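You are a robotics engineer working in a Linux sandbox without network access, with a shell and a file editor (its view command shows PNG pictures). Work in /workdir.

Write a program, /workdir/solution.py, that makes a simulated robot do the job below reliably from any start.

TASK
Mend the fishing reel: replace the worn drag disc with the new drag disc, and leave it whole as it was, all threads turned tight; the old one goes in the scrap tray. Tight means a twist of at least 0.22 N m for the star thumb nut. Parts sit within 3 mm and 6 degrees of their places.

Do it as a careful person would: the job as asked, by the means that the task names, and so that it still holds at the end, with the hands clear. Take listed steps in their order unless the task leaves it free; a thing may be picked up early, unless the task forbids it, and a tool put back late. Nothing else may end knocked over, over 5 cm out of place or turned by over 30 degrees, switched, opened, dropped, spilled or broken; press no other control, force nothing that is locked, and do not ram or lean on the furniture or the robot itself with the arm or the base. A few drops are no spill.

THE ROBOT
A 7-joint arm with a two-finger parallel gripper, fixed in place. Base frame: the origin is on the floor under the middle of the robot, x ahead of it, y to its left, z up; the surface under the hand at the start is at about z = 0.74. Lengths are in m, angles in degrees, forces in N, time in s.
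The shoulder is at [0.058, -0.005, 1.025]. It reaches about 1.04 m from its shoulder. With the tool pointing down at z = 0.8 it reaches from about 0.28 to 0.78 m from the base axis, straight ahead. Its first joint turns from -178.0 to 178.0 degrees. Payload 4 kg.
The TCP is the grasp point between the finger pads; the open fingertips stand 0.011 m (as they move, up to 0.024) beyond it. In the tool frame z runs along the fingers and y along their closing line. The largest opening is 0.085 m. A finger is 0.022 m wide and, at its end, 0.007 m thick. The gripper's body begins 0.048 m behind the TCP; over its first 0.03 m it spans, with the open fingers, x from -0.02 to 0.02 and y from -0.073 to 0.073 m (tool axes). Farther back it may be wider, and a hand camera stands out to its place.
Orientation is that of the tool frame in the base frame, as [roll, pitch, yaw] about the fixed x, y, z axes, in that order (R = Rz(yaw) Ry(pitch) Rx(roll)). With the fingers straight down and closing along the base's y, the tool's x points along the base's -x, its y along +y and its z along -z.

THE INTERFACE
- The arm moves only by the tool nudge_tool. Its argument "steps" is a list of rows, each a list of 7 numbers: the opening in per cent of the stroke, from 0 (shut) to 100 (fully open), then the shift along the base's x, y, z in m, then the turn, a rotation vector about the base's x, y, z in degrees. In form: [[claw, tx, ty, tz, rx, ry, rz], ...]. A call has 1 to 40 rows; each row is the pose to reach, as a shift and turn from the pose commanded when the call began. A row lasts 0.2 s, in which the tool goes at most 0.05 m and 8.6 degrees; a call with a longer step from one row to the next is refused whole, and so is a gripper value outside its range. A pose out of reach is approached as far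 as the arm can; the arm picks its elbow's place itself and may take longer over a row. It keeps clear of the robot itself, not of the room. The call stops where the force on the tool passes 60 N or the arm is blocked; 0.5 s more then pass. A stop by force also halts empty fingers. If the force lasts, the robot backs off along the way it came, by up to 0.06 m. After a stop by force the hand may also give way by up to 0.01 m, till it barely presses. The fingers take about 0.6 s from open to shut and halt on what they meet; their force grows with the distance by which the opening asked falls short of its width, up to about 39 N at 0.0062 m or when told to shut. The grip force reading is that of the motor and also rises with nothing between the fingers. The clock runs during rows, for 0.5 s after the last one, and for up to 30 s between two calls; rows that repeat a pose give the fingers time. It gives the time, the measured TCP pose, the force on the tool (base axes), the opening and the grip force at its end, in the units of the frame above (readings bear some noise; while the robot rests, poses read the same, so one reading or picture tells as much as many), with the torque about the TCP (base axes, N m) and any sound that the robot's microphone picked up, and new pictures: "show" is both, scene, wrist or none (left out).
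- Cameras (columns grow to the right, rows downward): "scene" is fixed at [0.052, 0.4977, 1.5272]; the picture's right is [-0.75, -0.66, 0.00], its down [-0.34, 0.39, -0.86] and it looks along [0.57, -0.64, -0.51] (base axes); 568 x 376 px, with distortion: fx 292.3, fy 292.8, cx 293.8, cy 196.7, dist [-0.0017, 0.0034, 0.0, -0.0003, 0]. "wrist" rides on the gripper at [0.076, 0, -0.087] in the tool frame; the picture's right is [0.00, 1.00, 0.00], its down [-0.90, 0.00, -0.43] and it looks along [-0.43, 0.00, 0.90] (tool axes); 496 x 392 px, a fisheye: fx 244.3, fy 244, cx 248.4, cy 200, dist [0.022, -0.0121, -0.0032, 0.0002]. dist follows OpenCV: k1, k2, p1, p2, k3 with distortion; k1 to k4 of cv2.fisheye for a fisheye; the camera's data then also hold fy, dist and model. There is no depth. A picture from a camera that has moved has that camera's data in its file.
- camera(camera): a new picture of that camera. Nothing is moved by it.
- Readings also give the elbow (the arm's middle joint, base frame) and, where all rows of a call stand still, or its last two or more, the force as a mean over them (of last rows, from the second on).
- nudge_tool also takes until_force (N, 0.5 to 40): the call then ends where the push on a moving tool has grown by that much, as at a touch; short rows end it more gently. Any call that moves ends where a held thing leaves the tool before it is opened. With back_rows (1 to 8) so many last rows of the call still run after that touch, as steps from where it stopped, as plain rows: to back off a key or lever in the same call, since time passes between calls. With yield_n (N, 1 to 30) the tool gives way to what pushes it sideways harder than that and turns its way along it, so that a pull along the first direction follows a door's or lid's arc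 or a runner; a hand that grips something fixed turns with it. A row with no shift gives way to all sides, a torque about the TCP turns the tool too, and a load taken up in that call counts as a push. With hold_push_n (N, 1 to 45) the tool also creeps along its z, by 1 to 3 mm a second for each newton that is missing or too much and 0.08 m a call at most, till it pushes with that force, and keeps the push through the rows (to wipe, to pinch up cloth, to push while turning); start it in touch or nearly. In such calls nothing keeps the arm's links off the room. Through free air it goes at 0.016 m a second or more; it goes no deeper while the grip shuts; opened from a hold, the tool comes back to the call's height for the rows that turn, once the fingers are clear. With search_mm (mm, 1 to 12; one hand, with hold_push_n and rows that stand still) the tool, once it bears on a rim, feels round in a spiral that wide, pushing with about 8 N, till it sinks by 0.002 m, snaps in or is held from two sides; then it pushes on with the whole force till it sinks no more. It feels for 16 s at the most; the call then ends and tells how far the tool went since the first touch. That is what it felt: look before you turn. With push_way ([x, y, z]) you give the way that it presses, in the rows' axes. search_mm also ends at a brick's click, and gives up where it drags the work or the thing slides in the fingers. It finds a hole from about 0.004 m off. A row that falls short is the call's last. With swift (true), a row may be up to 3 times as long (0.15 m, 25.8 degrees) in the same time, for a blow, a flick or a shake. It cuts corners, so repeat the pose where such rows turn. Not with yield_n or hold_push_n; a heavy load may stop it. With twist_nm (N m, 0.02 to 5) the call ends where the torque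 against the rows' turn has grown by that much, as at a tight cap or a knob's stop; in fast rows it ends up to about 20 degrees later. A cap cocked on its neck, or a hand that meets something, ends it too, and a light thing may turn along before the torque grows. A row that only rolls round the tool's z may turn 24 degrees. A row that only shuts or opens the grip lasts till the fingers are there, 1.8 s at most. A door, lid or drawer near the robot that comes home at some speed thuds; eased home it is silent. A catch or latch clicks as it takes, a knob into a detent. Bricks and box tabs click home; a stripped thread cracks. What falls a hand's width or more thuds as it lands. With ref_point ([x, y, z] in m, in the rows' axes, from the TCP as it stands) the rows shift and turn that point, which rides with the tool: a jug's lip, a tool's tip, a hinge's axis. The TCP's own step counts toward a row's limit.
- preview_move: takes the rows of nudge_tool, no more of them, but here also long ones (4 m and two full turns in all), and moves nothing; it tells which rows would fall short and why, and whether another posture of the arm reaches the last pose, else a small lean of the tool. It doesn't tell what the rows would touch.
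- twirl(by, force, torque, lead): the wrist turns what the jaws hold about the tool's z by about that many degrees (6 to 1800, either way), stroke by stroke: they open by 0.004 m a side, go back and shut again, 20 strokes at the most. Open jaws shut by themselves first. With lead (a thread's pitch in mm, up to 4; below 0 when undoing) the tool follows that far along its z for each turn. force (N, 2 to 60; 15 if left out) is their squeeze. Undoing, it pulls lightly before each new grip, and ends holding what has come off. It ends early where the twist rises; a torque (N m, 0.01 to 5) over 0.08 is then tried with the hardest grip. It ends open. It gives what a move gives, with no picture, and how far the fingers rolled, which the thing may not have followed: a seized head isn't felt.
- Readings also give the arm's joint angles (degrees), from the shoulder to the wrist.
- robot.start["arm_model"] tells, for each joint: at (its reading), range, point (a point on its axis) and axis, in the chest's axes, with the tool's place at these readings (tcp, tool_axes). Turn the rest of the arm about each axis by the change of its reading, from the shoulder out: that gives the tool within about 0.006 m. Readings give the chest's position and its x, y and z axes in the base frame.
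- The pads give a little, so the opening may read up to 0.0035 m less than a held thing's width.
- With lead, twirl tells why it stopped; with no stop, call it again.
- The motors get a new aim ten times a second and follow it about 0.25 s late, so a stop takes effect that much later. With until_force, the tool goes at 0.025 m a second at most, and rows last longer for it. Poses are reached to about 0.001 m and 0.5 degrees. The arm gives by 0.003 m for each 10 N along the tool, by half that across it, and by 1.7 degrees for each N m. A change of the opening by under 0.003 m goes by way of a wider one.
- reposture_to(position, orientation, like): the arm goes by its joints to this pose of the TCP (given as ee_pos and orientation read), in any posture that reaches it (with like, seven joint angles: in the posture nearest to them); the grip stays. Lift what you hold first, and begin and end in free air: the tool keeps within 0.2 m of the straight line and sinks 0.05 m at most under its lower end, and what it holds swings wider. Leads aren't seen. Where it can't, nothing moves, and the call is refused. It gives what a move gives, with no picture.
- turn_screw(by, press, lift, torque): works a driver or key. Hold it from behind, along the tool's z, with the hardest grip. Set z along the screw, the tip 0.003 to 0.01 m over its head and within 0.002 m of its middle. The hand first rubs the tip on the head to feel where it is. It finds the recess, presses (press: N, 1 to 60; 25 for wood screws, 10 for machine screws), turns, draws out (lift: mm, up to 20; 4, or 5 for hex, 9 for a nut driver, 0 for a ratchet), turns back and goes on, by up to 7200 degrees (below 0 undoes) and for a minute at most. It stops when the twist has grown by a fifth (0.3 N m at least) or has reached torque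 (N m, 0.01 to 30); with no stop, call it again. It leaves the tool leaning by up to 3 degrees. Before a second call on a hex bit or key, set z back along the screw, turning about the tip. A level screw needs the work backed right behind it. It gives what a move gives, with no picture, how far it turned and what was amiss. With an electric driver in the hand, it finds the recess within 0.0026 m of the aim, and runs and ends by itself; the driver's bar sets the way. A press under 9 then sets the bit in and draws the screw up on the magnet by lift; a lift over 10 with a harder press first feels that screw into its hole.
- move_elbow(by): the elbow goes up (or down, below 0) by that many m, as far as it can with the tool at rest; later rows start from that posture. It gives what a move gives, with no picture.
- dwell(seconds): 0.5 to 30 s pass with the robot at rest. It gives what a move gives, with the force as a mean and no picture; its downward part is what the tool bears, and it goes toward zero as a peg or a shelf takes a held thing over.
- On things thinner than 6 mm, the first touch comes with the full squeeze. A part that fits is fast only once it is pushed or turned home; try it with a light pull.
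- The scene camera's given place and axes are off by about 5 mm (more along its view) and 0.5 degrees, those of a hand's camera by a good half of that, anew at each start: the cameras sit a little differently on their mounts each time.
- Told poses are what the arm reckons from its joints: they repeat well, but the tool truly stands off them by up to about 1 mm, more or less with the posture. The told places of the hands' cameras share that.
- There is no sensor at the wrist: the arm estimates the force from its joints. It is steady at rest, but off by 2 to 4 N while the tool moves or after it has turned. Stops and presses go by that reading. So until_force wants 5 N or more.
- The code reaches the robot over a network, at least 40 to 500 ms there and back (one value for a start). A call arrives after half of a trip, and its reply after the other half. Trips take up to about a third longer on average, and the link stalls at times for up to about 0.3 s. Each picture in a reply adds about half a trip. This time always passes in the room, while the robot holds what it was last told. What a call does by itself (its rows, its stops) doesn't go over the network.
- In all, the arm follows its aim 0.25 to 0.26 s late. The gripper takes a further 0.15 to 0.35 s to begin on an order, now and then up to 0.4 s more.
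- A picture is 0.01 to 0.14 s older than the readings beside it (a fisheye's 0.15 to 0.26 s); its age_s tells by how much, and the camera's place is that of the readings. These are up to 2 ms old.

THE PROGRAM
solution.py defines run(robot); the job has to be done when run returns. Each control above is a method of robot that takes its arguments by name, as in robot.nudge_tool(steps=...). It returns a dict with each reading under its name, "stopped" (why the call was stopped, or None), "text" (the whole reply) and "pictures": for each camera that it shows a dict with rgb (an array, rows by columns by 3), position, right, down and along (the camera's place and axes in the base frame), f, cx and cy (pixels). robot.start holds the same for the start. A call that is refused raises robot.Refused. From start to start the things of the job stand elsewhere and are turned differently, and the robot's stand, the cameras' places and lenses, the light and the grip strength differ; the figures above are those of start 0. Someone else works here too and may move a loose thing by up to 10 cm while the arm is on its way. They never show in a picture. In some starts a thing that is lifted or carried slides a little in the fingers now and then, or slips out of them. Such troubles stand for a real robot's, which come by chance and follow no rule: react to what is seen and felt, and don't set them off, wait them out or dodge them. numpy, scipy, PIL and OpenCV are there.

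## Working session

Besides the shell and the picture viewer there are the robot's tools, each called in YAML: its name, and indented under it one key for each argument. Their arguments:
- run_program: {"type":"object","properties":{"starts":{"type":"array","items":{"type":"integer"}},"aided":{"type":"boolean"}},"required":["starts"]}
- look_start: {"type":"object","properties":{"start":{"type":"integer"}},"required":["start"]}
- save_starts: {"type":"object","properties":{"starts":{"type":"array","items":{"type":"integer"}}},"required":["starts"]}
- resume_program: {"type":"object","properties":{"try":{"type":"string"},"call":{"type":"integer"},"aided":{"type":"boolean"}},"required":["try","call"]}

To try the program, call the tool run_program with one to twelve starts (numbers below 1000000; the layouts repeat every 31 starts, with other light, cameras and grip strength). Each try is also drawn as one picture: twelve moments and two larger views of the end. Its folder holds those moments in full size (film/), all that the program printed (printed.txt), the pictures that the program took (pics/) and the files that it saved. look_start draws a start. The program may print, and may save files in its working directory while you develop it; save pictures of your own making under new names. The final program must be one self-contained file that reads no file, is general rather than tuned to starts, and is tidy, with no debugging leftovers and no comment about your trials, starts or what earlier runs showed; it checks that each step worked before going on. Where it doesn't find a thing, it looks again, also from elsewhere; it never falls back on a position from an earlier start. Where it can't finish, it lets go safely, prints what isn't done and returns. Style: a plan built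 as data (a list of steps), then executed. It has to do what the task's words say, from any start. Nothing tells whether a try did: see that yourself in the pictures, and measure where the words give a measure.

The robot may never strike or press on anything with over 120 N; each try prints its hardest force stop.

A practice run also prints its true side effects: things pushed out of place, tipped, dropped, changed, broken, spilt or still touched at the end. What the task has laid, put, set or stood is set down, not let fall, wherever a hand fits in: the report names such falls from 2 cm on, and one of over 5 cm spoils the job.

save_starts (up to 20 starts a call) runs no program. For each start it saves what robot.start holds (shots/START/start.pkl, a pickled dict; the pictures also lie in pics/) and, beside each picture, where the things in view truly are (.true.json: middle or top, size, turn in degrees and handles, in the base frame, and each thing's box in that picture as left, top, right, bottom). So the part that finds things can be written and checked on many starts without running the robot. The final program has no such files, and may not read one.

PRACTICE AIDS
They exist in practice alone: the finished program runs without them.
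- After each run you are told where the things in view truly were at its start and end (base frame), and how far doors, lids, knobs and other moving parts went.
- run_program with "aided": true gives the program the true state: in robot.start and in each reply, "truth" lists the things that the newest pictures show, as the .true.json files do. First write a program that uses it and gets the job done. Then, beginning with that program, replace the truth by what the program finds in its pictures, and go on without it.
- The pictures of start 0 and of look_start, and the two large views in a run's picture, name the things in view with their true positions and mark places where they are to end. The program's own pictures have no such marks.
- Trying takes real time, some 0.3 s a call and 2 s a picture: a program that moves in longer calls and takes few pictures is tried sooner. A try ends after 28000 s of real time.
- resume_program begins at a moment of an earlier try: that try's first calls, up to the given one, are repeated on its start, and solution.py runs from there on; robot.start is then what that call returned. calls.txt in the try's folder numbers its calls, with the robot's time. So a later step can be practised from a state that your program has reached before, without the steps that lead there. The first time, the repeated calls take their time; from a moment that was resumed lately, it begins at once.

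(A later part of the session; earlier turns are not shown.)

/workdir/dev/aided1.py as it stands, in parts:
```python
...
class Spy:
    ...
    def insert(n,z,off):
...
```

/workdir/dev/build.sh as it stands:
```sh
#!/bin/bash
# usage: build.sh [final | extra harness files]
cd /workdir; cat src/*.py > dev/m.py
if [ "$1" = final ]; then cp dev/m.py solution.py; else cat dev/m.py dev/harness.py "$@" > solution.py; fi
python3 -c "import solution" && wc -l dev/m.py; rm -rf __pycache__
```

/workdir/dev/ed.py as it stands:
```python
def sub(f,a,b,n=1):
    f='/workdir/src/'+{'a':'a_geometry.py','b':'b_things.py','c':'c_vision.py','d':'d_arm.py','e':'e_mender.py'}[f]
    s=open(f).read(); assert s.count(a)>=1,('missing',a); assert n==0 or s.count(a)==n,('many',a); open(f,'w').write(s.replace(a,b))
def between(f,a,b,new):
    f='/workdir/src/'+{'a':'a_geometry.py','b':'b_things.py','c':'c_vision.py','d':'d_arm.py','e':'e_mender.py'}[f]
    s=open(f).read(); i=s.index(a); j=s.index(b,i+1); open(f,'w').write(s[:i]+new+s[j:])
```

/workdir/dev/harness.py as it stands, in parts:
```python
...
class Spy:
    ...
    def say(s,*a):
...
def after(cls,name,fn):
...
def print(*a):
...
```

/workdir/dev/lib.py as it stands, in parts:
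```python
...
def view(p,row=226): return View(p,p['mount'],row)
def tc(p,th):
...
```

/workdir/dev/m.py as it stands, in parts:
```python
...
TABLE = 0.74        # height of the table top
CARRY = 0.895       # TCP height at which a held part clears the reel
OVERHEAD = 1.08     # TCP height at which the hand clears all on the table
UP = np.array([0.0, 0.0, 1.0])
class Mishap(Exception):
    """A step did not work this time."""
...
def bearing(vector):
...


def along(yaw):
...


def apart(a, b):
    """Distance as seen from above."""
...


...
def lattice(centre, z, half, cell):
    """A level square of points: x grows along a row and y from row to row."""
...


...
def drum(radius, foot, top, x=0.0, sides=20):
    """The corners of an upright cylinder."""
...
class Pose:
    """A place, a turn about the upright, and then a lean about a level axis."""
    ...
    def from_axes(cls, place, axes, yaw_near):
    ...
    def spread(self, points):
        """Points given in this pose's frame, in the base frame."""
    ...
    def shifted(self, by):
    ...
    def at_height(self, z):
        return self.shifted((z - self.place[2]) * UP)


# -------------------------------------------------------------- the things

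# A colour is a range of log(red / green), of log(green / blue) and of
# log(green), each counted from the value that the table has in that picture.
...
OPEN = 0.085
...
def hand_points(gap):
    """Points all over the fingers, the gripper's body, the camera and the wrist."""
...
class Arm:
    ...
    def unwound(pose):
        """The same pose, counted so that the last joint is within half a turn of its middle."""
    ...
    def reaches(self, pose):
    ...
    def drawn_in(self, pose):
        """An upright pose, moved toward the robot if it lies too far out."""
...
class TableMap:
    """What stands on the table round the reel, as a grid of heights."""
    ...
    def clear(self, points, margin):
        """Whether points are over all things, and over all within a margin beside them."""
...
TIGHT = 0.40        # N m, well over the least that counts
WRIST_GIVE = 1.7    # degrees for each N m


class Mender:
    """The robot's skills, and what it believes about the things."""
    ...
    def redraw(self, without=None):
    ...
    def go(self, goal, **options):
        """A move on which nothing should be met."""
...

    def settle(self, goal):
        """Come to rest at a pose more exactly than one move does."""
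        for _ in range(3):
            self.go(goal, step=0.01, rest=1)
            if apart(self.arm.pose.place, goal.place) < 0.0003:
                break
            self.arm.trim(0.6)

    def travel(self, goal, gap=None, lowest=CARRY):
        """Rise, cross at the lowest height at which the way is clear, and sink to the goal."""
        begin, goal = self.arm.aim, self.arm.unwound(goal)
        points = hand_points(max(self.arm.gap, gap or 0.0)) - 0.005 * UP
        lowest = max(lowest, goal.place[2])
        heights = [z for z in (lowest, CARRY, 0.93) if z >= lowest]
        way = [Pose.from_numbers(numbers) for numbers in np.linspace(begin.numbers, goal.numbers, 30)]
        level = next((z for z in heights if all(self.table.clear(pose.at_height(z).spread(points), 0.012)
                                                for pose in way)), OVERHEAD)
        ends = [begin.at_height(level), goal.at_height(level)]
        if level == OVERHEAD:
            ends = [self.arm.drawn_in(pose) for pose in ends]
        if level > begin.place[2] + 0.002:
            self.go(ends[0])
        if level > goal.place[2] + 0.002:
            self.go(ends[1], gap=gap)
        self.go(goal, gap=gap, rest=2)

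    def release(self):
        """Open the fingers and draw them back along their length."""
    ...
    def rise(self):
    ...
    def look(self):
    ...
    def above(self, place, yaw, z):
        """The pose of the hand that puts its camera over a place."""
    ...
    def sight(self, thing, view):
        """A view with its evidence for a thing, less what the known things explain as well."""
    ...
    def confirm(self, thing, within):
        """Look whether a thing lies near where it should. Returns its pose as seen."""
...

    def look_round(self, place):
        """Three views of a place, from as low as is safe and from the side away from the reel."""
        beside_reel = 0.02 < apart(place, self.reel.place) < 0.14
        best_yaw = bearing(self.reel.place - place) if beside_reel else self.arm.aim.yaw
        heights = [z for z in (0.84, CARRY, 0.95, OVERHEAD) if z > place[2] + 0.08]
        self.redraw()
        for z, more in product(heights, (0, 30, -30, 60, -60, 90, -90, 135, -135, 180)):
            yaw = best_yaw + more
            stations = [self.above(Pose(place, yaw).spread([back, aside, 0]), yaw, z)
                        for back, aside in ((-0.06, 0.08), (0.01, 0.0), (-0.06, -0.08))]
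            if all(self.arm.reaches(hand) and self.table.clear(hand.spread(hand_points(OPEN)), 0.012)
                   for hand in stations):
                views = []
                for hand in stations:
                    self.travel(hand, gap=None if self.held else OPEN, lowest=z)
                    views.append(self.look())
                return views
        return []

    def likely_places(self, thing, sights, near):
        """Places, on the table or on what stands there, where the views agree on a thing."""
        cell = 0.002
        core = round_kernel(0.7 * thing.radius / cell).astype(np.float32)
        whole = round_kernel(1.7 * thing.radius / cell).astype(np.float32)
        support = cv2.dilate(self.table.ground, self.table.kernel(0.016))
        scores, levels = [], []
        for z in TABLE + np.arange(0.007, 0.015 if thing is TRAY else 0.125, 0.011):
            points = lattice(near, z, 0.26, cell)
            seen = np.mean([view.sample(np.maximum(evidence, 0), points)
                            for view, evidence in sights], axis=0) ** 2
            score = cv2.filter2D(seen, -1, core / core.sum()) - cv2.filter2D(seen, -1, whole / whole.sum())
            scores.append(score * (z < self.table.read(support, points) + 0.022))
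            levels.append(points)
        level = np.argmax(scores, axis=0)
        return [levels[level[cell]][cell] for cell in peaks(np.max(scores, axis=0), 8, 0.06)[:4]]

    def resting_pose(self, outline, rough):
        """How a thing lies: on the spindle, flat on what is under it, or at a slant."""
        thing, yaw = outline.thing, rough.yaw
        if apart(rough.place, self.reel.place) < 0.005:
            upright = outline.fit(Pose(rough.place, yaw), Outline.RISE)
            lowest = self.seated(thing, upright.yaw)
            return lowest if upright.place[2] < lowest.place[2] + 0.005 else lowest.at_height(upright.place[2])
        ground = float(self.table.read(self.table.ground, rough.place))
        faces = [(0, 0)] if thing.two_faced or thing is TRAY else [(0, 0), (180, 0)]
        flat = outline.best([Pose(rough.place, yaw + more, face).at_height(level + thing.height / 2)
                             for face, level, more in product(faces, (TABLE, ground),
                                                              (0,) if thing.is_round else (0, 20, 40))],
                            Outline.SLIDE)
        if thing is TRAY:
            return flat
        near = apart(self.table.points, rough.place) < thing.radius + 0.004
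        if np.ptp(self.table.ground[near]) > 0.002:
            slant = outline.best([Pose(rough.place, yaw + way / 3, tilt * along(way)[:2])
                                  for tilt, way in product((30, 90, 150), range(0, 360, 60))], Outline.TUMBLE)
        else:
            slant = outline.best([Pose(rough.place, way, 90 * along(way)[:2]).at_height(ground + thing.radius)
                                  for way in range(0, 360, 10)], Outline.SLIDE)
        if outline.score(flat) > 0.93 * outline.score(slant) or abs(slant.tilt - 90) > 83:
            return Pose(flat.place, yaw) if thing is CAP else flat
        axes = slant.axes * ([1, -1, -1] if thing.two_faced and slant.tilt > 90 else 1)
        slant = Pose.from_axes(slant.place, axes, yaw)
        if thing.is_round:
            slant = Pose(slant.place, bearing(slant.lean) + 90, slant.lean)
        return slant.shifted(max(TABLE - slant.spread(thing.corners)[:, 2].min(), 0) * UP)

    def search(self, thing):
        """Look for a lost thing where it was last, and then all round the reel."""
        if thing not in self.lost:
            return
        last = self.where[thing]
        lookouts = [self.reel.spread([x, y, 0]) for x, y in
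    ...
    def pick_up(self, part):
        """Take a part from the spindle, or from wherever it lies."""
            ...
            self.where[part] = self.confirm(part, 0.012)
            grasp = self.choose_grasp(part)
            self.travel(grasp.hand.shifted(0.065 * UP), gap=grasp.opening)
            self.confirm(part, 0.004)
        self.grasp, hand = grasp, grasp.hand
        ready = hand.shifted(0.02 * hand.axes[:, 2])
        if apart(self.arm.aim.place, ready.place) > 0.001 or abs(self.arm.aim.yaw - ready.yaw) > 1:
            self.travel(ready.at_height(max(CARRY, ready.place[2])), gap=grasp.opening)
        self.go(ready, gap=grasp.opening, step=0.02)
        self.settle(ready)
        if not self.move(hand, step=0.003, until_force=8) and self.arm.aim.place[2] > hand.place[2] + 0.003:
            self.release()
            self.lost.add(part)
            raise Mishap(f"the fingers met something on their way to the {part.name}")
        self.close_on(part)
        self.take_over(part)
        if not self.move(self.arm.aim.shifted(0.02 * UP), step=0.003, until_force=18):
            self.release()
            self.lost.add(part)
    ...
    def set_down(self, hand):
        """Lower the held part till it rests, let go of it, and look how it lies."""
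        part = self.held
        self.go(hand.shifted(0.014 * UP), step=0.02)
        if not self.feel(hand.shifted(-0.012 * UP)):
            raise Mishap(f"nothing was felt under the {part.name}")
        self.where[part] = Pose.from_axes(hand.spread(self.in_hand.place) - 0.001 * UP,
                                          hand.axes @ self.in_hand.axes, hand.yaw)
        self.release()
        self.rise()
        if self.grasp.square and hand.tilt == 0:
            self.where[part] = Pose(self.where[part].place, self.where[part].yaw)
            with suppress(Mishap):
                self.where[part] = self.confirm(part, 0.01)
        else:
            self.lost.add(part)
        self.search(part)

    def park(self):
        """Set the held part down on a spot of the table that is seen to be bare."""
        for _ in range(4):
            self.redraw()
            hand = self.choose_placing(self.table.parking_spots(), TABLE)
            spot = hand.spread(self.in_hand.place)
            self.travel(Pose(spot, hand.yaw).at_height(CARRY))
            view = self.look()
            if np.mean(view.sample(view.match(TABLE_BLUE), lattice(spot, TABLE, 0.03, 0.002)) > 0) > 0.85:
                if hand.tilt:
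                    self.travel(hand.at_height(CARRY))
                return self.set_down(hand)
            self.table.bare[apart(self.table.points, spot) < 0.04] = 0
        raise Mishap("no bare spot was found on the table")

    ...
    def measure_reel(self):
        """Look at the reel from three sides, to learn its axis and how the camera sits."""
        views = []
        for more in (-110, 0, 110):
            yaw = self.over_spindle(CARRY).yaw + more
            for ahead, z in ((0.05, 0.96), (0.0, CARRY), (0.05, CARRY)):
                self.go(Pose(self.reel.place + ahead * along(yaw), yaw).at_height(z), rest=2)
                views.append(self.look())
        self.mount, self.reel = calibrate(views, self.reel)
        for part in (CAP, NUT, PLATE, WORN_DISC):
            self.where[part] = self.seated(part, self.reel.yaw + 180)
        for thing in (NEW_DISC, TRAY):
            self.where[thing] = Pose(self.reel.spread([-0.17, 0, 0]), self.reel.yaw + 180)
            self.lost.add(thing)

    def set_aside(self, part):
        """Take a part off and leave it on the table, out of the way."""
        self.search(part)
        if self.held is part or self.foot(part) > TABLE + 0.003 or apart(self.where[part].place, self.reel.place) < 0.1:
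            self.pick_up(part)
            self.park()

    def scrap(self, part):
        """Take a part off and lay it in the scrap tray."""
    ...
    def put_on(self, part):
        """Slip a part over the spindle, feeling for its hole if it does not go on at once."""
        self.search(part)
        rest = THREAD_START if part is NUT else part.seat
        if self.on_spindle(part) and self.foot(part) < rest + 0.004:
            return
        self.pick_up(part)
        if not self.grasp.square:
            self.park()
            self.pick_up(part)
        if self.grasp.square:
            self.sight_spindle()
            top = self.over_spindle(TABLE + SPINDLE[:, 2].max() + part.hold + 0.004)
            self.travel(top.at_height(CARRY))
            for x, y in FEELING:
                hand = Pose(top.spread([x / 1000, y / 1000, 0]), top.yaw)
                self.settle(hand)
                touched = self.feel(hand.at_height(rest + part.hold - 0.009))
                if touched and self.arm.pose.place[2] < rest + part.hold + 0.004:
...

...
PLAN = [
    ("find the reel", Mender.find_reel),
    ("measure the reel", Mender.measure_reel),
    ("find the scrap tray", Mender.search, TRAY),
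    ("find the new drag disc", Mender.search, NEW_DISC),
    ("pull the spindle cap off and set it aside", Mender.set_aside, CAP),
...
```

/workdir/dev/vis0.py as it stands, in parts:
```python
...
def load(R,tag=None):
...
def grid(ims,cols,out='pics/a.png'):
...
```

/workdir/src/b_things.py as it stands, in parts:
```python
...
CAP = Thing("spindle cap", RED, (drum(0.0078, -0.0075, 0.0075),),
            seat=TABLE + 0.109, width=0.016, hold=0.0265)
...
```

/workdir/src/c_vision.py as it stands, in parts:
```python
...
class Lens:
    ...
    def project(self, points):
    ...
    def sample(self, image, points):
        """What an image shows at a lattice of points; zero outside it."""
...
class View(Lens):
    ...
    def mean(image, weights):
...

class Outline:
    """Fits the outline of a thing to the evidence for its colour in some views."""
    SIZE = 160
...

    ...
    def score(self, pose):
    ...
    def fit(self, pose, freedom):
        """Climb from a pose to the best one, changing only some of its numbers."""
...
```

View /workdir/pics/a.png

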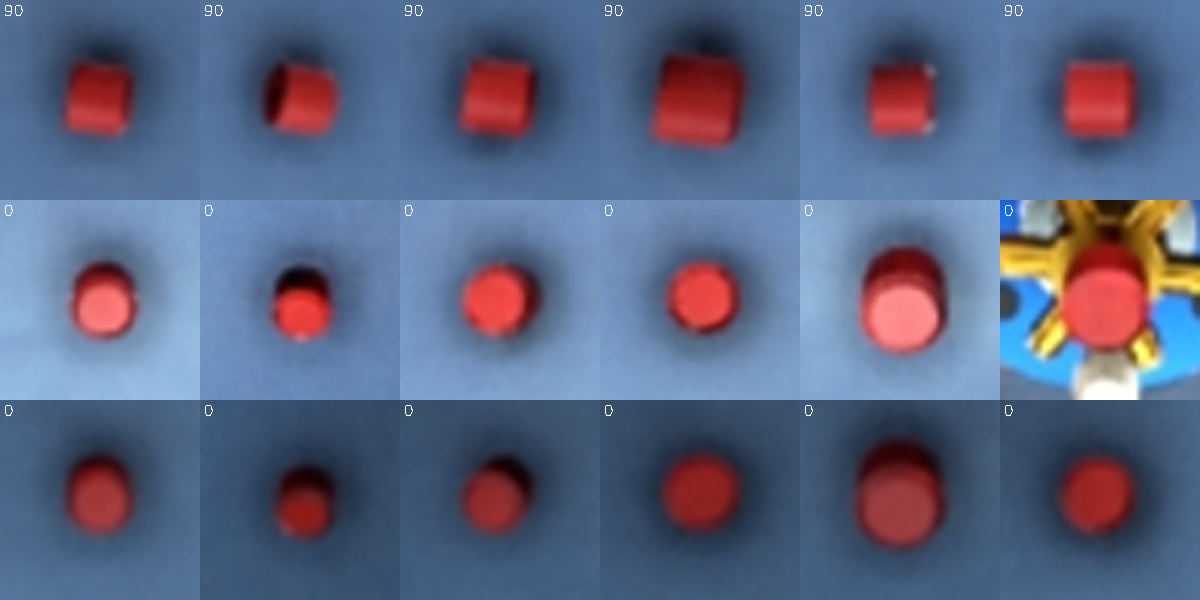

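```bash
cd /workdir; for r in runs/017_* runs/014_*; do echo $r; grep -m1 -A0 "closed spindle" $r/log.txt; grep -m1 -A2 "set_down>feel" $r/log.txt | cut -c1-130;  grep -m1 "confirm.*spindle cap" $r/log.txt; done; grep "set_down>feel" runs/017_start13/log.txt | cut -c1-130; ls runs/017_start13/v00[78]*
```

```text
runs/017_start11
  # closed spindle cap pulled [-0.34 -0.76  0.3 ] 0.0161
87 set_down>feel [0.084, 0.4672, 0.7672] [180.0, 0.1, 89.6] F [0.9, 1.4, 1.2] T 0.06 g 0.0161 j 11 14 ['stopped in row 15: the for
88 set_down>release [0.084, 0.4672, 0.7671] [180.0, 0.1, 89.6] F [1.0, 1.9, 0.5] T 0.05 g 0.0319 j 11 14 
89 set_down>release [0.084, 0.4673, 0.7876] [180.0, 0.0, 89.6] F [-0.7, 0.4, -1.0] T -0.18 g 0.0319 j 11 13 
  # confirm d=1.0 spindle cap at [ 84.75 466.38 747.5 ] tilt 0 err [0.75 0.37 0.  ] true tilt 0 dyaw 30
runs/017_start13
  # closed spindle cap pulled [-0.36  0.2  -0.1 ] 0.016
76 set_down>feel [0.4206, -0.0301, 0.7626] [-180.0, 0.1, -0.4] F [0.9, -0.9, 0.5] T -0.06 g 0.0156 j -12 -13 ['stopped in row 18: 
77 set_down>release [0.4208, -0.0301, 0.7628] [-180.0, 0.0, -0.4] F [1.6, -0.3, 1.3] T -0.06 g 0.0316 j -12 -13 
78 set_down>release [0.4197, -0.0299, 0.7827] [-180.0, 0.0, -0.4] F [-0.1, 0.3, -0.2] T -0.03 g 0.0316 j -13 -12 
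  # confirm d=6.3 spindle cap at [420.62 -23.75 747.5 ] tilt 0 err [ 0.63  0.25 -0.5 ] true tilt 90 dyaw 8
runs/017_start14
  # closed spindle cap pulled [-0.16 -0.65  0.  ] 0.0159
100 set_down>feel [0.4481, 0.2792, 0.7673] [180.0, -0.2, 45.2] F [0.8, -0.8, 1.2] T 0.08 g 0.0159 j -31 -20 ['stopped in row 16: t
101 set_down>release [0.4482, 0.2792, 0.7672] [180.0, -0.2, 45.2] F [1.2, -0.6, 0.4] T 0.09 g 0.0318 j -31 -20 
102 set_down>release [0.4478, 0.2789, 0.7868] [180.0, -0.2, 45.2] F [1.2, -0.2, -1.3] T -0.16 g 0.0318 j -32 -19 
  # confirm d=1.0 spindle cap at [448.75 278.38 747.5 ] tilt 0 err [ 0.75 -0.62  0.  ] true tilt 0 dyaw -30
runs/017_start16
  # closed spindle cap pulled [ 0.45  0.37 -0.3 ] 0.016
85 set_down>feel [0.397, 0.3313, 0.7667] [-179.7, 0.0, 45.1] F [-2.9, 1.2, 2.3] T -0.02 g 0.016 j 13 14 ['stopped in row 15: the f
86 set_down>release [0.397, 0.3313, 0.7667] [-179.7, 0.0, 45.1] F [-2.5, 1.2, 1.6] T -0.03 g 0.0319 j 13 14 
87 set_down>release [0.397, 0.3315, 0.7863] [-179.7, -0.1, 45.1] F [-0.9, 0.7, 0.1] T -0.04 g 0.0319 j 13 13 
  # confirm d=0.5 spindle cap at [396.62 331.62 747.5 ] tilt 0 err [-1.38 -0.38  0.  ] true tilt 0 dyaw -30
runs/017_start17
  # closed spindle cap pulled [-0.55  0.44  0.6 ] 0.0159
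60 set_down>feel [0.55, -0.0673, 0.7679] [179.9, 0.0, 0.0] F [-0.2, 0.4, 1.9] T -0.02 g 0.0159 j -6 2 ['stopped in row 15: the for
61 set_down>release [0.5501, -0.0673, 0.7679] [179.9, 0.0, 0.0] F [0.3, 0.2, 1.7] T -0.01 g 0.0319 j -6 2 
62 set_down>release [0.5499, -0.0671, 0.7875] [179.9, -0.1, 0.0] F [-0.6, -1.5, 1.8] T -0.07 g 0.0319 j -6 2 
  # confirm d=0.5 spindle cap at [549.62 -66.62 747.5 ] tilt 0 err [-0.38  0.38  0.  ] true tilt 0 dyaw 30
runs/017_start21
  # closed spindle cap pulled [-0.16 -0.37  0.3 ] 0.016
63 set_down>feel [0.4493, 0.403, 0.7671] [180.0, 0.0, 45.2] F [0.1, -1.4, 1.3] T 0.02 g 0.016 j 28 20 ['stopped in row 16: the for
64 set_down>release [0.4493, 0.4031, 0.7671] [180.0, 0.0, 45.2] F [0.1, -1.2, 1.1] T 0.02 g 0.0315 j 28 20 
65 set_down>release [0.4491, 0.4036, 0.7878] [180.0, -0.1, 45.2] F [0.0, -2.6, -0.5] T -0.12 g 0.0315 j 28 19 
  # confirm d=0.4 spindle cap at [449.12 402.63 747.5 ] tilt 0 err [ 0.12 -0.37  0.  ] true tilt 0 dyaw -30
runs/017_start4
  # closed spindle cap pulled [-0.53  0.08  0.7 ] 0.0159
74 set_down>feel [0.4694, -0.1492, 0.7672] [179.8, 0.1, -0.1] F [-1.1, -0.8, 0.0] T 0.0 g 0.0159 j -2 17 ['stopped in row 16: the 
75 set_down>release [0.4695, -0.1492, 0.7672] [179.8, 0.1, -0.1] F [-1.2, -0.9, -0.4] T -0.02 g 0.0321 j -2 17 
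76 set_down>release [0.4693, -0.149, 0.787] [179.8, 0.1, -0.2] F [0.4, -0.1, -0.3] T -0.18 g 0.0321 j -2 17 
  # confirm d=0.4 spindle cap at [ 468.62 -148.88  747.5 ] tilt 0 err [ 1.62  0.12 -0.  ] true tilt 0 dyaw 30
runs/017_start7
runs/014_start3
  # closed spindle cap pulled [ 0.13 -0.02  0.4 ] 0.0156
69 set_down>feel [0.0633, 0.4872, 0.767] [-179.9, -0.2, 120.0] F [-1.4, -0.3, -1.1] T 0.1 g 0.0156 j 0 30 ['stopped in row 16: the
70 set_down>release [0.0633, 0.4873, 0.7669] [-179.9, -0.2, 120.0] F [-1.3, -0.7, -1.5] T 0.06 g 0.0316 j 0 30 
71 set_down>release [0.0631, 0.4868, 0.7873] [-180.0, -0.3, 120.0] F [-0.9, -1.6, -2.1] T -0.06 g 0.0316 j -1 30 
  # confirm d=0.5 spindle cap at [ 63.5  486.88 747.5 ] tilt 0 err [ 0.5  -0.12  0.  ] true tilt 0 dyaw 29
76 set_down>feel [0.4206, -0.0301, 0.7626] [-180.0, 0.1, -0.4] F [0.9, -0.9, 0.5] T -0.06 g 0.0156 j -12 -13 ['stopped in row 18: 
193 set_down>feel [0.42, 0.0656, 0.7702] [179.8, 0.0, 0.0] F [-1.5, -0.9, 0.1] T -0.03 g 0.0236 j -14 -30 ['stopped in row 16: the
210 set_down>feel [0.4584, -0.2393, 0.7687] [-180.0, 0.0, 0.1] F [-0.7, 0.1, 1.9] T 0.16 g 0.0364 j -13 18 ['stopped in row 16: th
451 set_down>feel [0.4201, -0.0298, 0.7657] [180.0, 0.0, -0.2] F [0.2, -0.8, 0.2] T -0.17 g 0.0148 j -7 -6 ['stopped in row 17: th
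506 set_down>feel [0.4199, -0.0298, 0.7667] [-179.9, 0.0, -0.2] F [1.2, 0.2, 1.3] T 0.19 g 0.0148 j -6 -5 ['stopped in row 14: the
562 set_down>feel [0.4201, -0.0299, 0.7662] [180.0, 0.1, -0.4] F [0.1, 0.0, 1.9] T 0.01 g 0.0148 j -6 -4 ['stopped in row 15: the 
613 set_down>feel [0.42, -0.0296, 0.7656] [179.8, 0.2, -0.2] F [-0.4, -1.1, 0.1] T -0.21 g 0.0148 j -5 -3 ['stopped in row 16: the
667 set_down>feel [0.4203, -0.0298, 0.7667] [179.8, 0.1, -0.1] F [0.7, -0.8, 0.7] T -0.19 g 0.0148 j -4 -2 ['stopped in row 15: th
723 set_down>feel [0.4198, -0.03, 0.7659] [-179.9, 0.0, -0.1] F [0.1, 0.7, 0.9] T 0.17 g 0.0148 j -4 -2 ['stopped in row 16: the f
778 set_down>feel [0.4204, -0.0299, 0.766] [-179.9, -0.1, -0.3] F [-0.2, -0.5, 1.5] T -0.1 g 0.0148 j -4 0 ['stopped in row 15: th
830 set_down>feel [0.4199, -0.0299, 0.7663] [-179.8, -0.2, -0.4] F [-0.2, -1.8, 0.4] T 0.16 g 0.0148 j -3 1 ['stopped in row 15: t
runs/017_start13/v0074.pkl
runs/017_start13/v0080.pkl
runs/017_start13/v0082.pkl
```

```bash
cd /workdir; cat > dev/t10.py <<'E'
from lib import *
ims=[]
for R in sorted(glob.glob('runs/017_*')):
    for p in load(R):
        if p['tag']=='set_aside>park':
            im=cv2.resize(p['rgb'][205:305,188:308],None,fx=2.6,fy=2.6,interpolation=cv2.INTER_CUBIC); cv2.putText(im,R[-7:],(3,15),0,.5,(255,255,255)); ims.append(im); break
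grid(ims,4)
E
python3 dev/t10.py
```

```text
(no output)
```

View /workdir/pics/a.png

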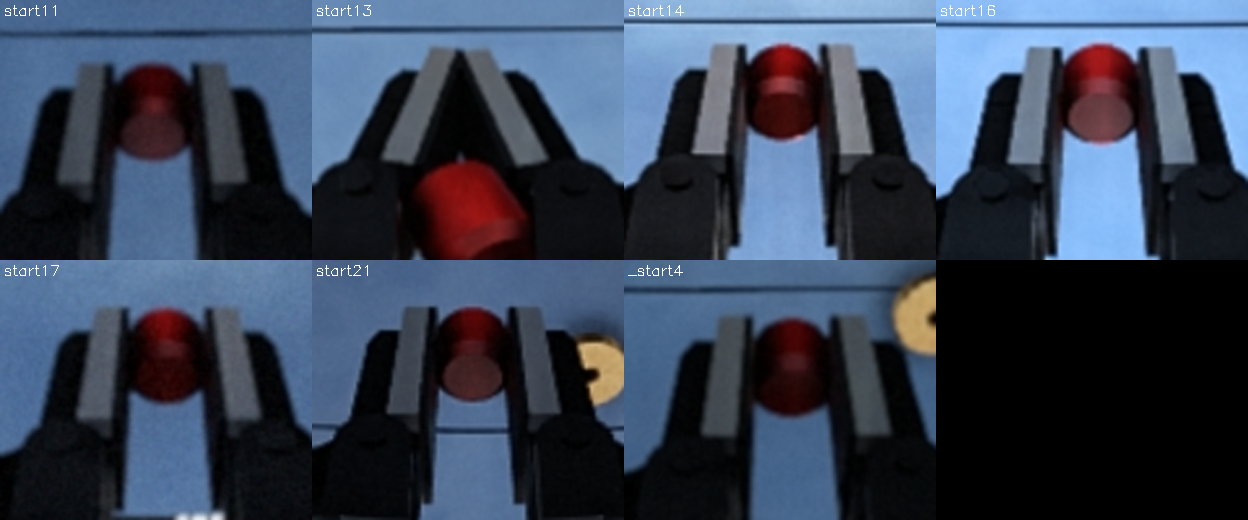

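```bash
cd /workdir; head -5 runs/017_start13/calls.txt; sed -n 80,86p runs/017_start13/calls.txt | cut -c1-150
cat > dev/x_capends.py <<'E'

def _run(robot):
    print(list(robot.start))
    m=Mender(robot); m.mount=np.array([ 0.53,1.91,-0.16,0.22,-0.24,0.02,-0.01])/[1e3,1e3,1e3,1,1,1,100]
    m.reel=Pose([.561,-.030,TABLE],0); m.table=TableMap(m.reel)
    c=np.array([.420,-.024,TABLE])
    for yaw in (90,270):
        m.go(m.arm.unwound(Pose(c,yaw).at_height(CARRY)),gap=OPEN)
        for ahead,z in ((0.0,0.80),(0.02,0.785),(0.04,0.78)):
            m.go(m.arm.unwound(Pose(c+ahead*along(yaw),yaw).at_height(z)),rest=2); m.look()
        m.go(m.arm.unwound(Pose(c,yaw).at_height(CARRY)),gap=OPEN)
E
dev/build.sh dev/x_capends.py
```

```text
1 0.2 s camera
2 5.7 s nudge_tool
3 7.2 s nudge_tool
4 7.6 s camera
5 12.2 s nudge_tool
80 133.3 s camera
81 135.6 s nudge_tool
82 136.0 s camera
83 140.1 s nudge_tool
84 142.6 s nudge_tool
85 144.5 s nudge_tool
86 149.8 s nudge_tool
1213 dev/m.py
```

resume_program:
  try: "017_start13"
  call: 79
  aided: true

```text
start 13: the program ran to its end; ended at 161 s after 17 calls; force stops 0; side effects: none; picture: runs/018_start13/film.png
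truly, at the start (base frame, m): reel spool middle [0.56, -0.03, 0.799], turned -90.0 degrees; new drag disc middle [0.581, 0.135, 0.744], turned 148.0 degrees; pressure plate middle [0.56, -0.03, 0.826], turned -90.0 degrees; star thumb nut middle [0.56, -0.03, 0.839], turned -90.0 degrees; spindle cap middle [0.56, -0.03, 0.856], turned -90.0 degrees; worn drag disc middle [0.56, -0.03, 0.815], turned -90.0 degrees; reel scrap top [0.456, -0.239, 0.744], turned -72.0 degrees; scrap tray middle [0.456, -0.239, 0.751], turned -72.0 degrees
truly, at the end (base frame, m): reel spool middle [0.56, -0.03, 0.799], turned -90.0 degrees; new drag disc middle [0.581, 0.135, 0.744], turned 148.0 degrees; pressure plate middle [0.56, -0.03, 0.826], turned -90.0 degrees; star thumb nut middle [0.56, -0.03, 0.839], turned -90.0 degrees; spindle cap middle [0.42, -0.024, 0.748], turned -8.0 degrees; worn drag disc middle [0.56, -0.03, 0.815], turned -90.0 degrees; reel scrap top [0.456, -0.239, 0.744], turned -72.0 degrees; scrap tray middle [0.456, -0.239, 0.751], turned -72.0 degrees; reel leaflet middle [0.815, -0.163, 0.873], turned -73.0 degrees
['stopped', 'text', 'clock', 'ee_pos', 'orientation', 'ft_force', 'mean force', 'ft_torque', 'finger_gap', 'finger_force', 'joint angles', 'elbow', "joints allow a turn about the tool's z of", 'chest position', 'chest axes', 'truth', 'pictures', 'arm_model']
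cpu 0 calls 17 clock 160.9
```

```bash
cd /workdir; cat > dev/t10.py <<'E'
from lib import *
ims=[]
for R in sys.argv[1:]:
    for p in load(R):
            v=view(p); c=tc(p,CAP); u=v.project(c)
            im=cv2.getRectSubPix(p['rgb'],(64,64),tuple(map(float,u))); im=cv2.resize(im,(200,200),interpolation=cv2.INTER_CUBIC)
            im=np.vstack([im,(255*(im/255.)**.5).astype(np.uint8)])
            cv2.putText(im,str(p['known'][CAP.name]['tilt']),(3,15),0,.5,(255,255,255)); ims.append(im)
grid(ims,6)
print(p['known'][CAP.name])
E
python3 dev/t10.py runs/018_start13
```

```text
{'name': 'spindle cap', 'centre': [0.42, -0.024, 0.748], 'size': [0.016, 0.016, 0.015], 'yaw': -8.0, 'tilt': 90, 'foot_top_z': [0.737, 0.759]}
```

View /workdir/pics/a.png

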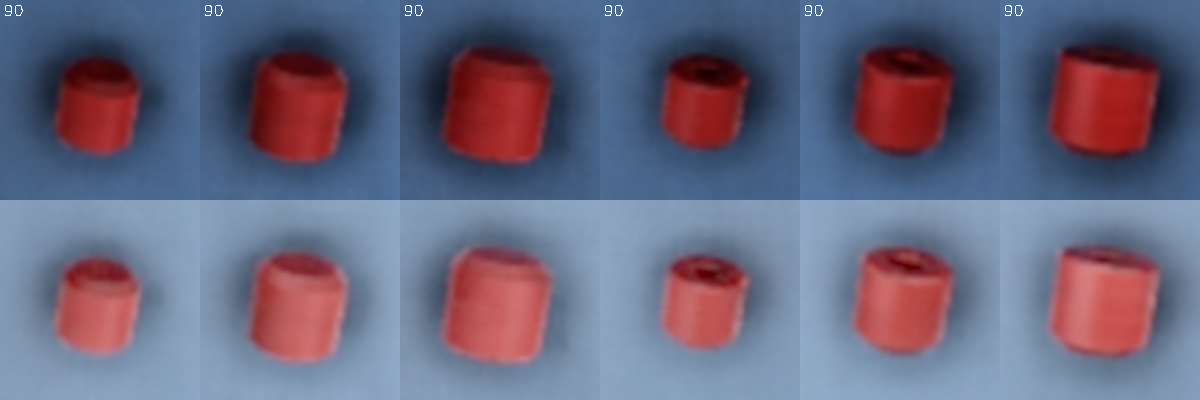

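```bash
cd /workdir/dev; cat > /tmp/e1.py <<'E'
import sys; sys.path.insert(0,'/workdir/dev')
from ed import *
sub('a','''        return self.shifted((z - self.place[2]) * UP)
''','''        return self.shifted((z - self.place[2]) * UP)

    def turned_over(self):
        lean = (np.linalg.norm(self.lean) - 180) * along(bearing(self.lean))
        return Pose(self.place, self.yaw, lean[:2])
''')
sub('c','''class Outline:
''','''def bore_darkness(view, cap):
    """By how much the middle of the cap's foot is darker than every side of its rim."""
    red = np.log(view.rgb[..., 0] + 8)
    middles = lattice((0, 0), -CAP.height / 2, 0.0015, 0.0005).reshape(-1, 1, 3)
    inner, outer = (view.sample(red, cap.spread(middles + drum(radius, 0.0, 0.0)))
                    for radius in (0.001, 0.005))
    return (np.percentile(outer, 25, axis=1) - inner.mean(axis=1)).max()


class Outline:
''')
between('e','    def settle(','    def travel(','')
sub('e','''        self.go(ready, gap=grasp.opening, step=0.02)
        self.settle(ready)
''','''        self.go(ready, gap=grasp.opening, step=0.02, rest=1)
''')
sub('e','self.settle(hand)','self.go(hand, step=0.01, rest=1)')
sub('e','''                self.go(Pose(self.reel.place + ahead * along(yaw), yaw).at_height(z), rest=2)
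''','''                station = Pose(self.reel.place + ahead * along(yaw), yaw).at_height(z)
                self.go(self.arm.drawn_in(station), rest=2)
''')
between('e','    def look_round(','    def likely_places(','''    def look_from(self, choices):
        """Views from the first of some groups of poses for all of which the hand has room."""
        self.redraw()
        for stations in choices:
            if all(self.arm.reaches(hand) and self.table.clear(hand.spread(hand_points(OPEN)), 0.012)
                   for hand in stations):
                for hand in stations:
                    self.travel(hand, gap=None if self.held else OPEN, lowest=hand.place[2])
                    yield self.look()
                return

    def look_round(self, place):
        """Three views of a place, from as low as is safe and from the side away from the reel."""
        def stations(z, yaw):
            return [self.above(Pose(place, yaw).spread([back, aside, 0]), yaw, z)
                    for back, aside in ((-0.06, 0.08), (0.01, 0.0), (-0.06, -0.08))]

        beside_reel = 0.02 < apart(place, self.reel.place) < 0.14
        best_yaw = bearing(self.reel.place - place) if beside_reel else self.arm.aim.yaw
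        return self.look_from(stations(z, best_yaw + more)
                              for z in (0.84, CARRY, 0.95, OVERHEAD) if z > place[2] + 0.08
                              for more in (0, 30, -30, 60, -60, 90, -90, 135, -135, 180))

    def sight_bore(self, cap):
        """How plainly the cap shows its bore where this pose has it; a hidden end counts as so-so."""
        outward = -cap.axes[:, 2]
        if outward[2] > -0.3:
            yaw = bearing(-outward) if outward[2] < 0.95 else self.arm.aim.yaw
            for view in self.look_from([self.above(cap.place + 0.11 * outward, yaw + more, cap.place[2] + up)]
                                       for up in (0.045, 0.08, 0.115, 0.15) for more in (0, 12, -12, 90, -90)):
                view.hand_row = len(view.rgb)
                outline = Outline(CAP, [self.sight(CAP, view)], cap.place)
                return bore_darkness(view, outline.fit(cap, Outline.SLIDE))
        return BORE_DOUBT

''')
sub('e','''        if outline.score(flat) > 0.93 * outline.score(slant) or abs(slant.tilt - 90) > 83:
            return Pose(flat.place, yaw) if thing is CAP else flat
        axes = slant.axes * ([1, -1, -1] if thing.two_faced and slant.tilt > 90 else 1)
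        slant = Pose.from_axes(slant.place, axes, yaw)
        if thing.is_round:
            slant = Pose(slant.place, bearing(slant.lean) + 90, slant.lean)
        return slant.shifted(max(TABLE - slant.spread(thing.corners)[:, 2].min(), 0) * UP)
''','''        if thing.is_round:
            slant = Pose(slant.place, bearing(slant.lean) + 90, slant.lean)
        slant = slant.shifted(max(TABLE - slant.spread(thing.corners)[:, 2].min(), 0) * UP)
        lies_flat = outline.score(flat) > 0.93 * outline.score(slant) or abs(slant.tilt - 90) > 83
        pose = flat if lies_flat else slant
        if thing is CAP:
            return max(pose, pose.turned_over(), key=self.sight_bore)
        return pose.turned_over() if thing.two_faced and pose.tilt > 90 else pose
''')
sub('e','''WRIST_GIVE = 1.7    # degrees for each N m
''','''WRIST_GIVE = 1.7    # degrees for each N m
BORE_DOUBT = 0.15   # the darkness of an end of the cap that may or may not be its bore
''')
between('e','        self.where[part] = Pose.from_axes(hand.spread(self.in_hand.place) - 0.001 * UP,','    def park(','''        as_planned = self.grasp.square and hand.tilt == 0 and abs(self.arm.pose.place[2] - hand.place[2]) < 0.0025
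        self.where[part] = Pose(hand.spread(self.in_hand.place) - 0.001 * UP, hand.yaw + self.in_hand.yaw)
        self.release()
        self.rise()
        if as_planned:
            with suppress(Mishap):
                self.where[part] = self.confirm(part, 0.003)
        else:
            self.lost.add(part)
        self.search(part)

''')
sub('e','''        self.park()
        raise Mishap(f"the {part.name} did not go on the spindle")''','''        self.park()
        self.lost.add(part)
        raise Mishap(f"the {part.name} did not go on the spindle")''')
E
python3 /tmp/e1.py
cat >> harness.py <<'E'
after(Mender,'sight_bore',lambda m,r,p,c:S[0].say('  # bore',round(float(r),2),-c.axes[:,2]))
_best=Outline.best
def _b(o,poses,fr):
    r=_best(o,poses,fr)
    if sys._getframe(1).f_code.co_name=='resting_pose': S[0].say('     best',round(float(o.score(r))),r.place*1000,r.lean)
    return r
Outline.best=_b
E
cat > x_flip.py <<'E'

def fake_flip(m,part):
    m.search(part)
    m.where[part]=m.where[part].turned_over(); print('FAKE',part.name)
    try: m.pick_up(part); m.park()
    except Mishap as e: print('fake failed',e); m.lost.add(part)
PLAN[:]=[PLAN[0],PLAN[1],PLAN[2],PLAN[3],PLAN[4],('f',fake_flip,CAP),('f',fake_flip,CAP),PLAN[11],PLAN[12]]
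TRIES=4
E
cd ..; dev/build.sh dev/x_flip.py
```

```text
1236 dev/m.py
```

run_program:
  starts: [7,13,14,4]
  aided: true

```text
start 7: the program ran to its end; ended at 482 s after 269 calls; force stops 0; side effects: none; picture: runs/019_start7/film.png
truly, at the start (base frame, m): reel spool middle [0.629, 0.375, 0.799], turned -45.0 degrees; new drag disc middle [0.487, 0.453, 0.744], turned 65.0 degrees; pressure plate middle [0.629, 0.375, 0.826], turned -45.0 degrees; star thumb nut middle [0.629, 0.375, 0.839], turned -45.0 degrees; spindle cap middle [0.629, 0.375, 0.856], turned -45.0 degrees; worn drag disc middle [0.629, 0.375, 0.815], turned -45.0 degrees; reel scrap top [0.686, 0.165, 0.744], turned -50.0 degrees; scrap tray middle [0.686, 0.165, 0.751], turned -50.0 degrees
truly, at the end (base frame, m): reel spool middle [0.629, 0.375, 0.799], turned -45.0 degrees; new drag disc middle [0.487, 0.453, 0.744], turned 65.0 degrees; pressure plate middle [0.629, 0.375, 0.826], turned -45.0 degrees; star thumb nut middle [0.629, 0.375, 0.839], turned -45.0 degrees; spindle cap middle [0.512, 0.315, 0.748], turned -3.0 degrees; worn drag disc middle [0.629, 0.375, 0.815], turned -45.0 degrees; reel scrap top [0.686, 0.165, 0.744], turned -50.0 degrees; scrap tray middle [0.686, 0.165, 0.751], turned -50.0 degrees; reel leaflet middle [0.847, 0.623, 0.873], turned -47.0 degrees
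FAKE spindle cap
FAKE spindle cap
Trouble in the step 'put the spindle cap back and press it home': the spindle cap did not go on the spindle
Trouble in the step 'put the spindle cap back and press it home': the fingers missed the spindle cap
Trouble in the step 'put the spindle cap back and press it home': the spindle cap did not go on the spindle
Trouble in the step 'put the spindle cap back and press it home': the arm did not arrive (out of reach)
Not done: put the spindle cap back and press it home; take the hand away
cpu 23 calls 269 clock 481.9

start 13: the program ran to its end; ended at 721 s after 398 calls; force stops 0; side effects: none; picture: runs/019_start13/film.png
truly, at the start (base frame, m): reel spool middle [0.56, -0.03, 0.799], turned -90.0 degrees; new drag disc middle [0.581, 0.135, 0.744], turned 148.0 degrees; pressure plate middle [0.56, -0.03, 0.826], turned -90.0 degrees; star thumb nut middle [0.56, -0.03, 0.839], turned -90.0 degrees; spindle cap middle [0.56, -0.03, 0.856], turned -90.0 degrees; worn drag disc middle [0.56, -0.03, 0.815], turned -90.0 degrees; reel scrap top [0.456, -0.239, 0.744], turned -72.0 degrees; scrap tray middle [0.456, -0.239, 0.751], turned -72.0 degrees
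truly, at the end (base frame, m): reel spool middle [0.56, -0.03, 0.799], turned -90.0 degrees; new drag disc middle [0.581, 0.135, 0.744], turned 148.0 degrees; pressure plate middle [0.56, -0.03, 0.826], turned -90.0 degrees; star thumb nut middle [0.56, -0.03, 0.839], turned -90.0 degrees; spindle cap middle [0.42, -0.028, 0.748], turned -57.0 degrees; worn drag disc middle [0.56, -0.03, 0.815], turned -90.0 degrees; reel scrap top [0.456, -0.239, 0.744], turned -72.0 degrees; scrap tray middle [0.456, -0.239, 0.751], turned -72.0 degrees
FAKE spindle cap
FAKE spindle cap
Trouble in the step 'put the spindle cap back and press it home': the spindle cap did not go on the spindle
Trouble in the step 'put the spindle cap back and press it home': the spindle cap did not go on the spindle
Trouble in the step 'put the spindle cap back and press it home': the spindle cap slipped out of the fingers
Trouble in the step 'put the spindle cap back and press it home': the spindle cap did not go on the spindle
Not done: put the spindle cap back and press it home; take the hand away
cpu 31 calls 398 clock 720.7

start 14: the program ran to its end; ended at 765 s after 436 calls; force stops 0; side effects: none; picture: runs/019_start14/film.png
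truly, at the start (base frame, m): reel spool middle [0.558, 0.375, 0.799], turned -45.0 degrees; new drag disc middle [0.376, 0.468, 0.744], turned 4.0 degrees; pressure plate middle [0.558, 0.375, 0.826], turned -45.0 degrees; star thumb nut middle [0.558, 0.375, 0.839], turned -45.0 degrees; spindle cap middle [0.558, 0.375, 0.856], turned -45.0 degrees; worn drag disc middle [0.558, 0.375, 0.815], turned -45.0 degrees; reel scrap top [0.574, 0.175, 0.744], turned -71.0 degrees; scrap tray middle [0.574, 0.175, 0.751], turned -71.0 degrees
truly, at the end (base frame, m): reel spool middle [0.558, 0.375, 0.799], turned -45.0 degrees; new drag disc middle [0.376, 0.468, 0.744], turned 4.0 degrees; pressure plate middle [0.558, 0.375, 0.826], turned -45.0 degrees; star thumb nut middle [0.558, 0.375, 0.839], turned -45.0 degrees; spindle cap middle [0.447, 0.279, 0.748], turned -48.0 degrees; worn drag disc middle [0.558, 0.375, 0.815], turned -45.0 degrees; reel scrap top [0.574, 0.175, 0.744], turned -71.0 degrees; scrap tray middle [0.574, 0.175, 0.751], turned -71.0 degrees
FAKE spindle cap
FAKE spindle cap
Trouble in the step 'put the spindle cap back and press it home': the spindle cap did not go on the spindle
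Trouble in the step 'put the spindle cap back and press it home': the spindle cap did not go on the spindle
Trouble in the step 'put the spindle cap back and press it home': the spindle cap did not go on the spindle
Trouble in the step 'put the spindle cap back and press it home': the spindle cap did not go on the spindle
Not done: put the spindle cap back and press it home; take the hand away
cpu 32 calls 436 clock 765.0

start 4: the program ran to its end; ended at 537 s after 344 calls; force stops 0; side effects: none; picture: runs/019_start4/film.png
truly, at the start (base frame, m): reel spool middle [0.61, -0.18, 0.799], turned -90.0 degrees; new drag disc middle [0.398, -0.216, 0.744], turned 124.0 degrees; pressure plate middle [0.61, -0.18, 0.826], turned -90.0 degrees; star thumb nut middle [0.61, -0.18, 0.839], turned -90.0 degrees; spindle cap middle [0.61, -0.18, 0.856], turned -90.0 degrees; worn drag disc middle [0.61, -0.18, 0.815], turned -90.0 degrees; reel scrap top [0.625, -0.418, 0.744], turned -110.0 degrees; coil pin middle [0.565, 0.255, 0.768], turned -90.0 degrees; mosquito coil middle [0.645, 0.255, 0.778], turned -90.0 degrees; coil rest middle [0.61, 0.255, 0.761], turned -90.0 degrees
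truly, at the end (base frame, m): reel spool middle [0.61, -0.18, 0.799], turned -90.0 degrees; new drag disc middle [0.398, -0.216, 0.744], turned 124.0 degrees; pressure plate middle [0.61, -0.18, 0.826], turned -90.0 degrees; star thumb nut middle [0.61, -0.18, 0.839], turned -90.0 degrees; spindle cap middle [0.638, -0.18, 0.827], turned 146.0 degrees; reel scrap top [0.625, -0.418, 0.744], turned -110.0 degrees; scrap tray middle [0.625, -0.418, 0.751], turned -110.0 degrees; reel leaflet middle [0.932, -0.273, 0.873], turned -88.0 degrees
Trouble in the step 'pull the spindle cap off and set it aside': the spindle cap slipped out of the fingers
FAKE spindle cap
FAKE spindle cap
Trouble in the step 'put the spindle cap back and press it home': the spindle cap did not go on the spindle
Trouble in the step 'put the spindle cap back and press it home': the fingers missed the spindle cap
Trouble in the step 'put the spindle cap back and press it home': the spindle cap did not go on the spindle
Trouble in the step 'put the spindle cap back and press it home': the spindle cap is not where it should be
Not done: put the spindle cap back and press it home; take the hand away
cpu 30 calls 344 clock 537.0
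```

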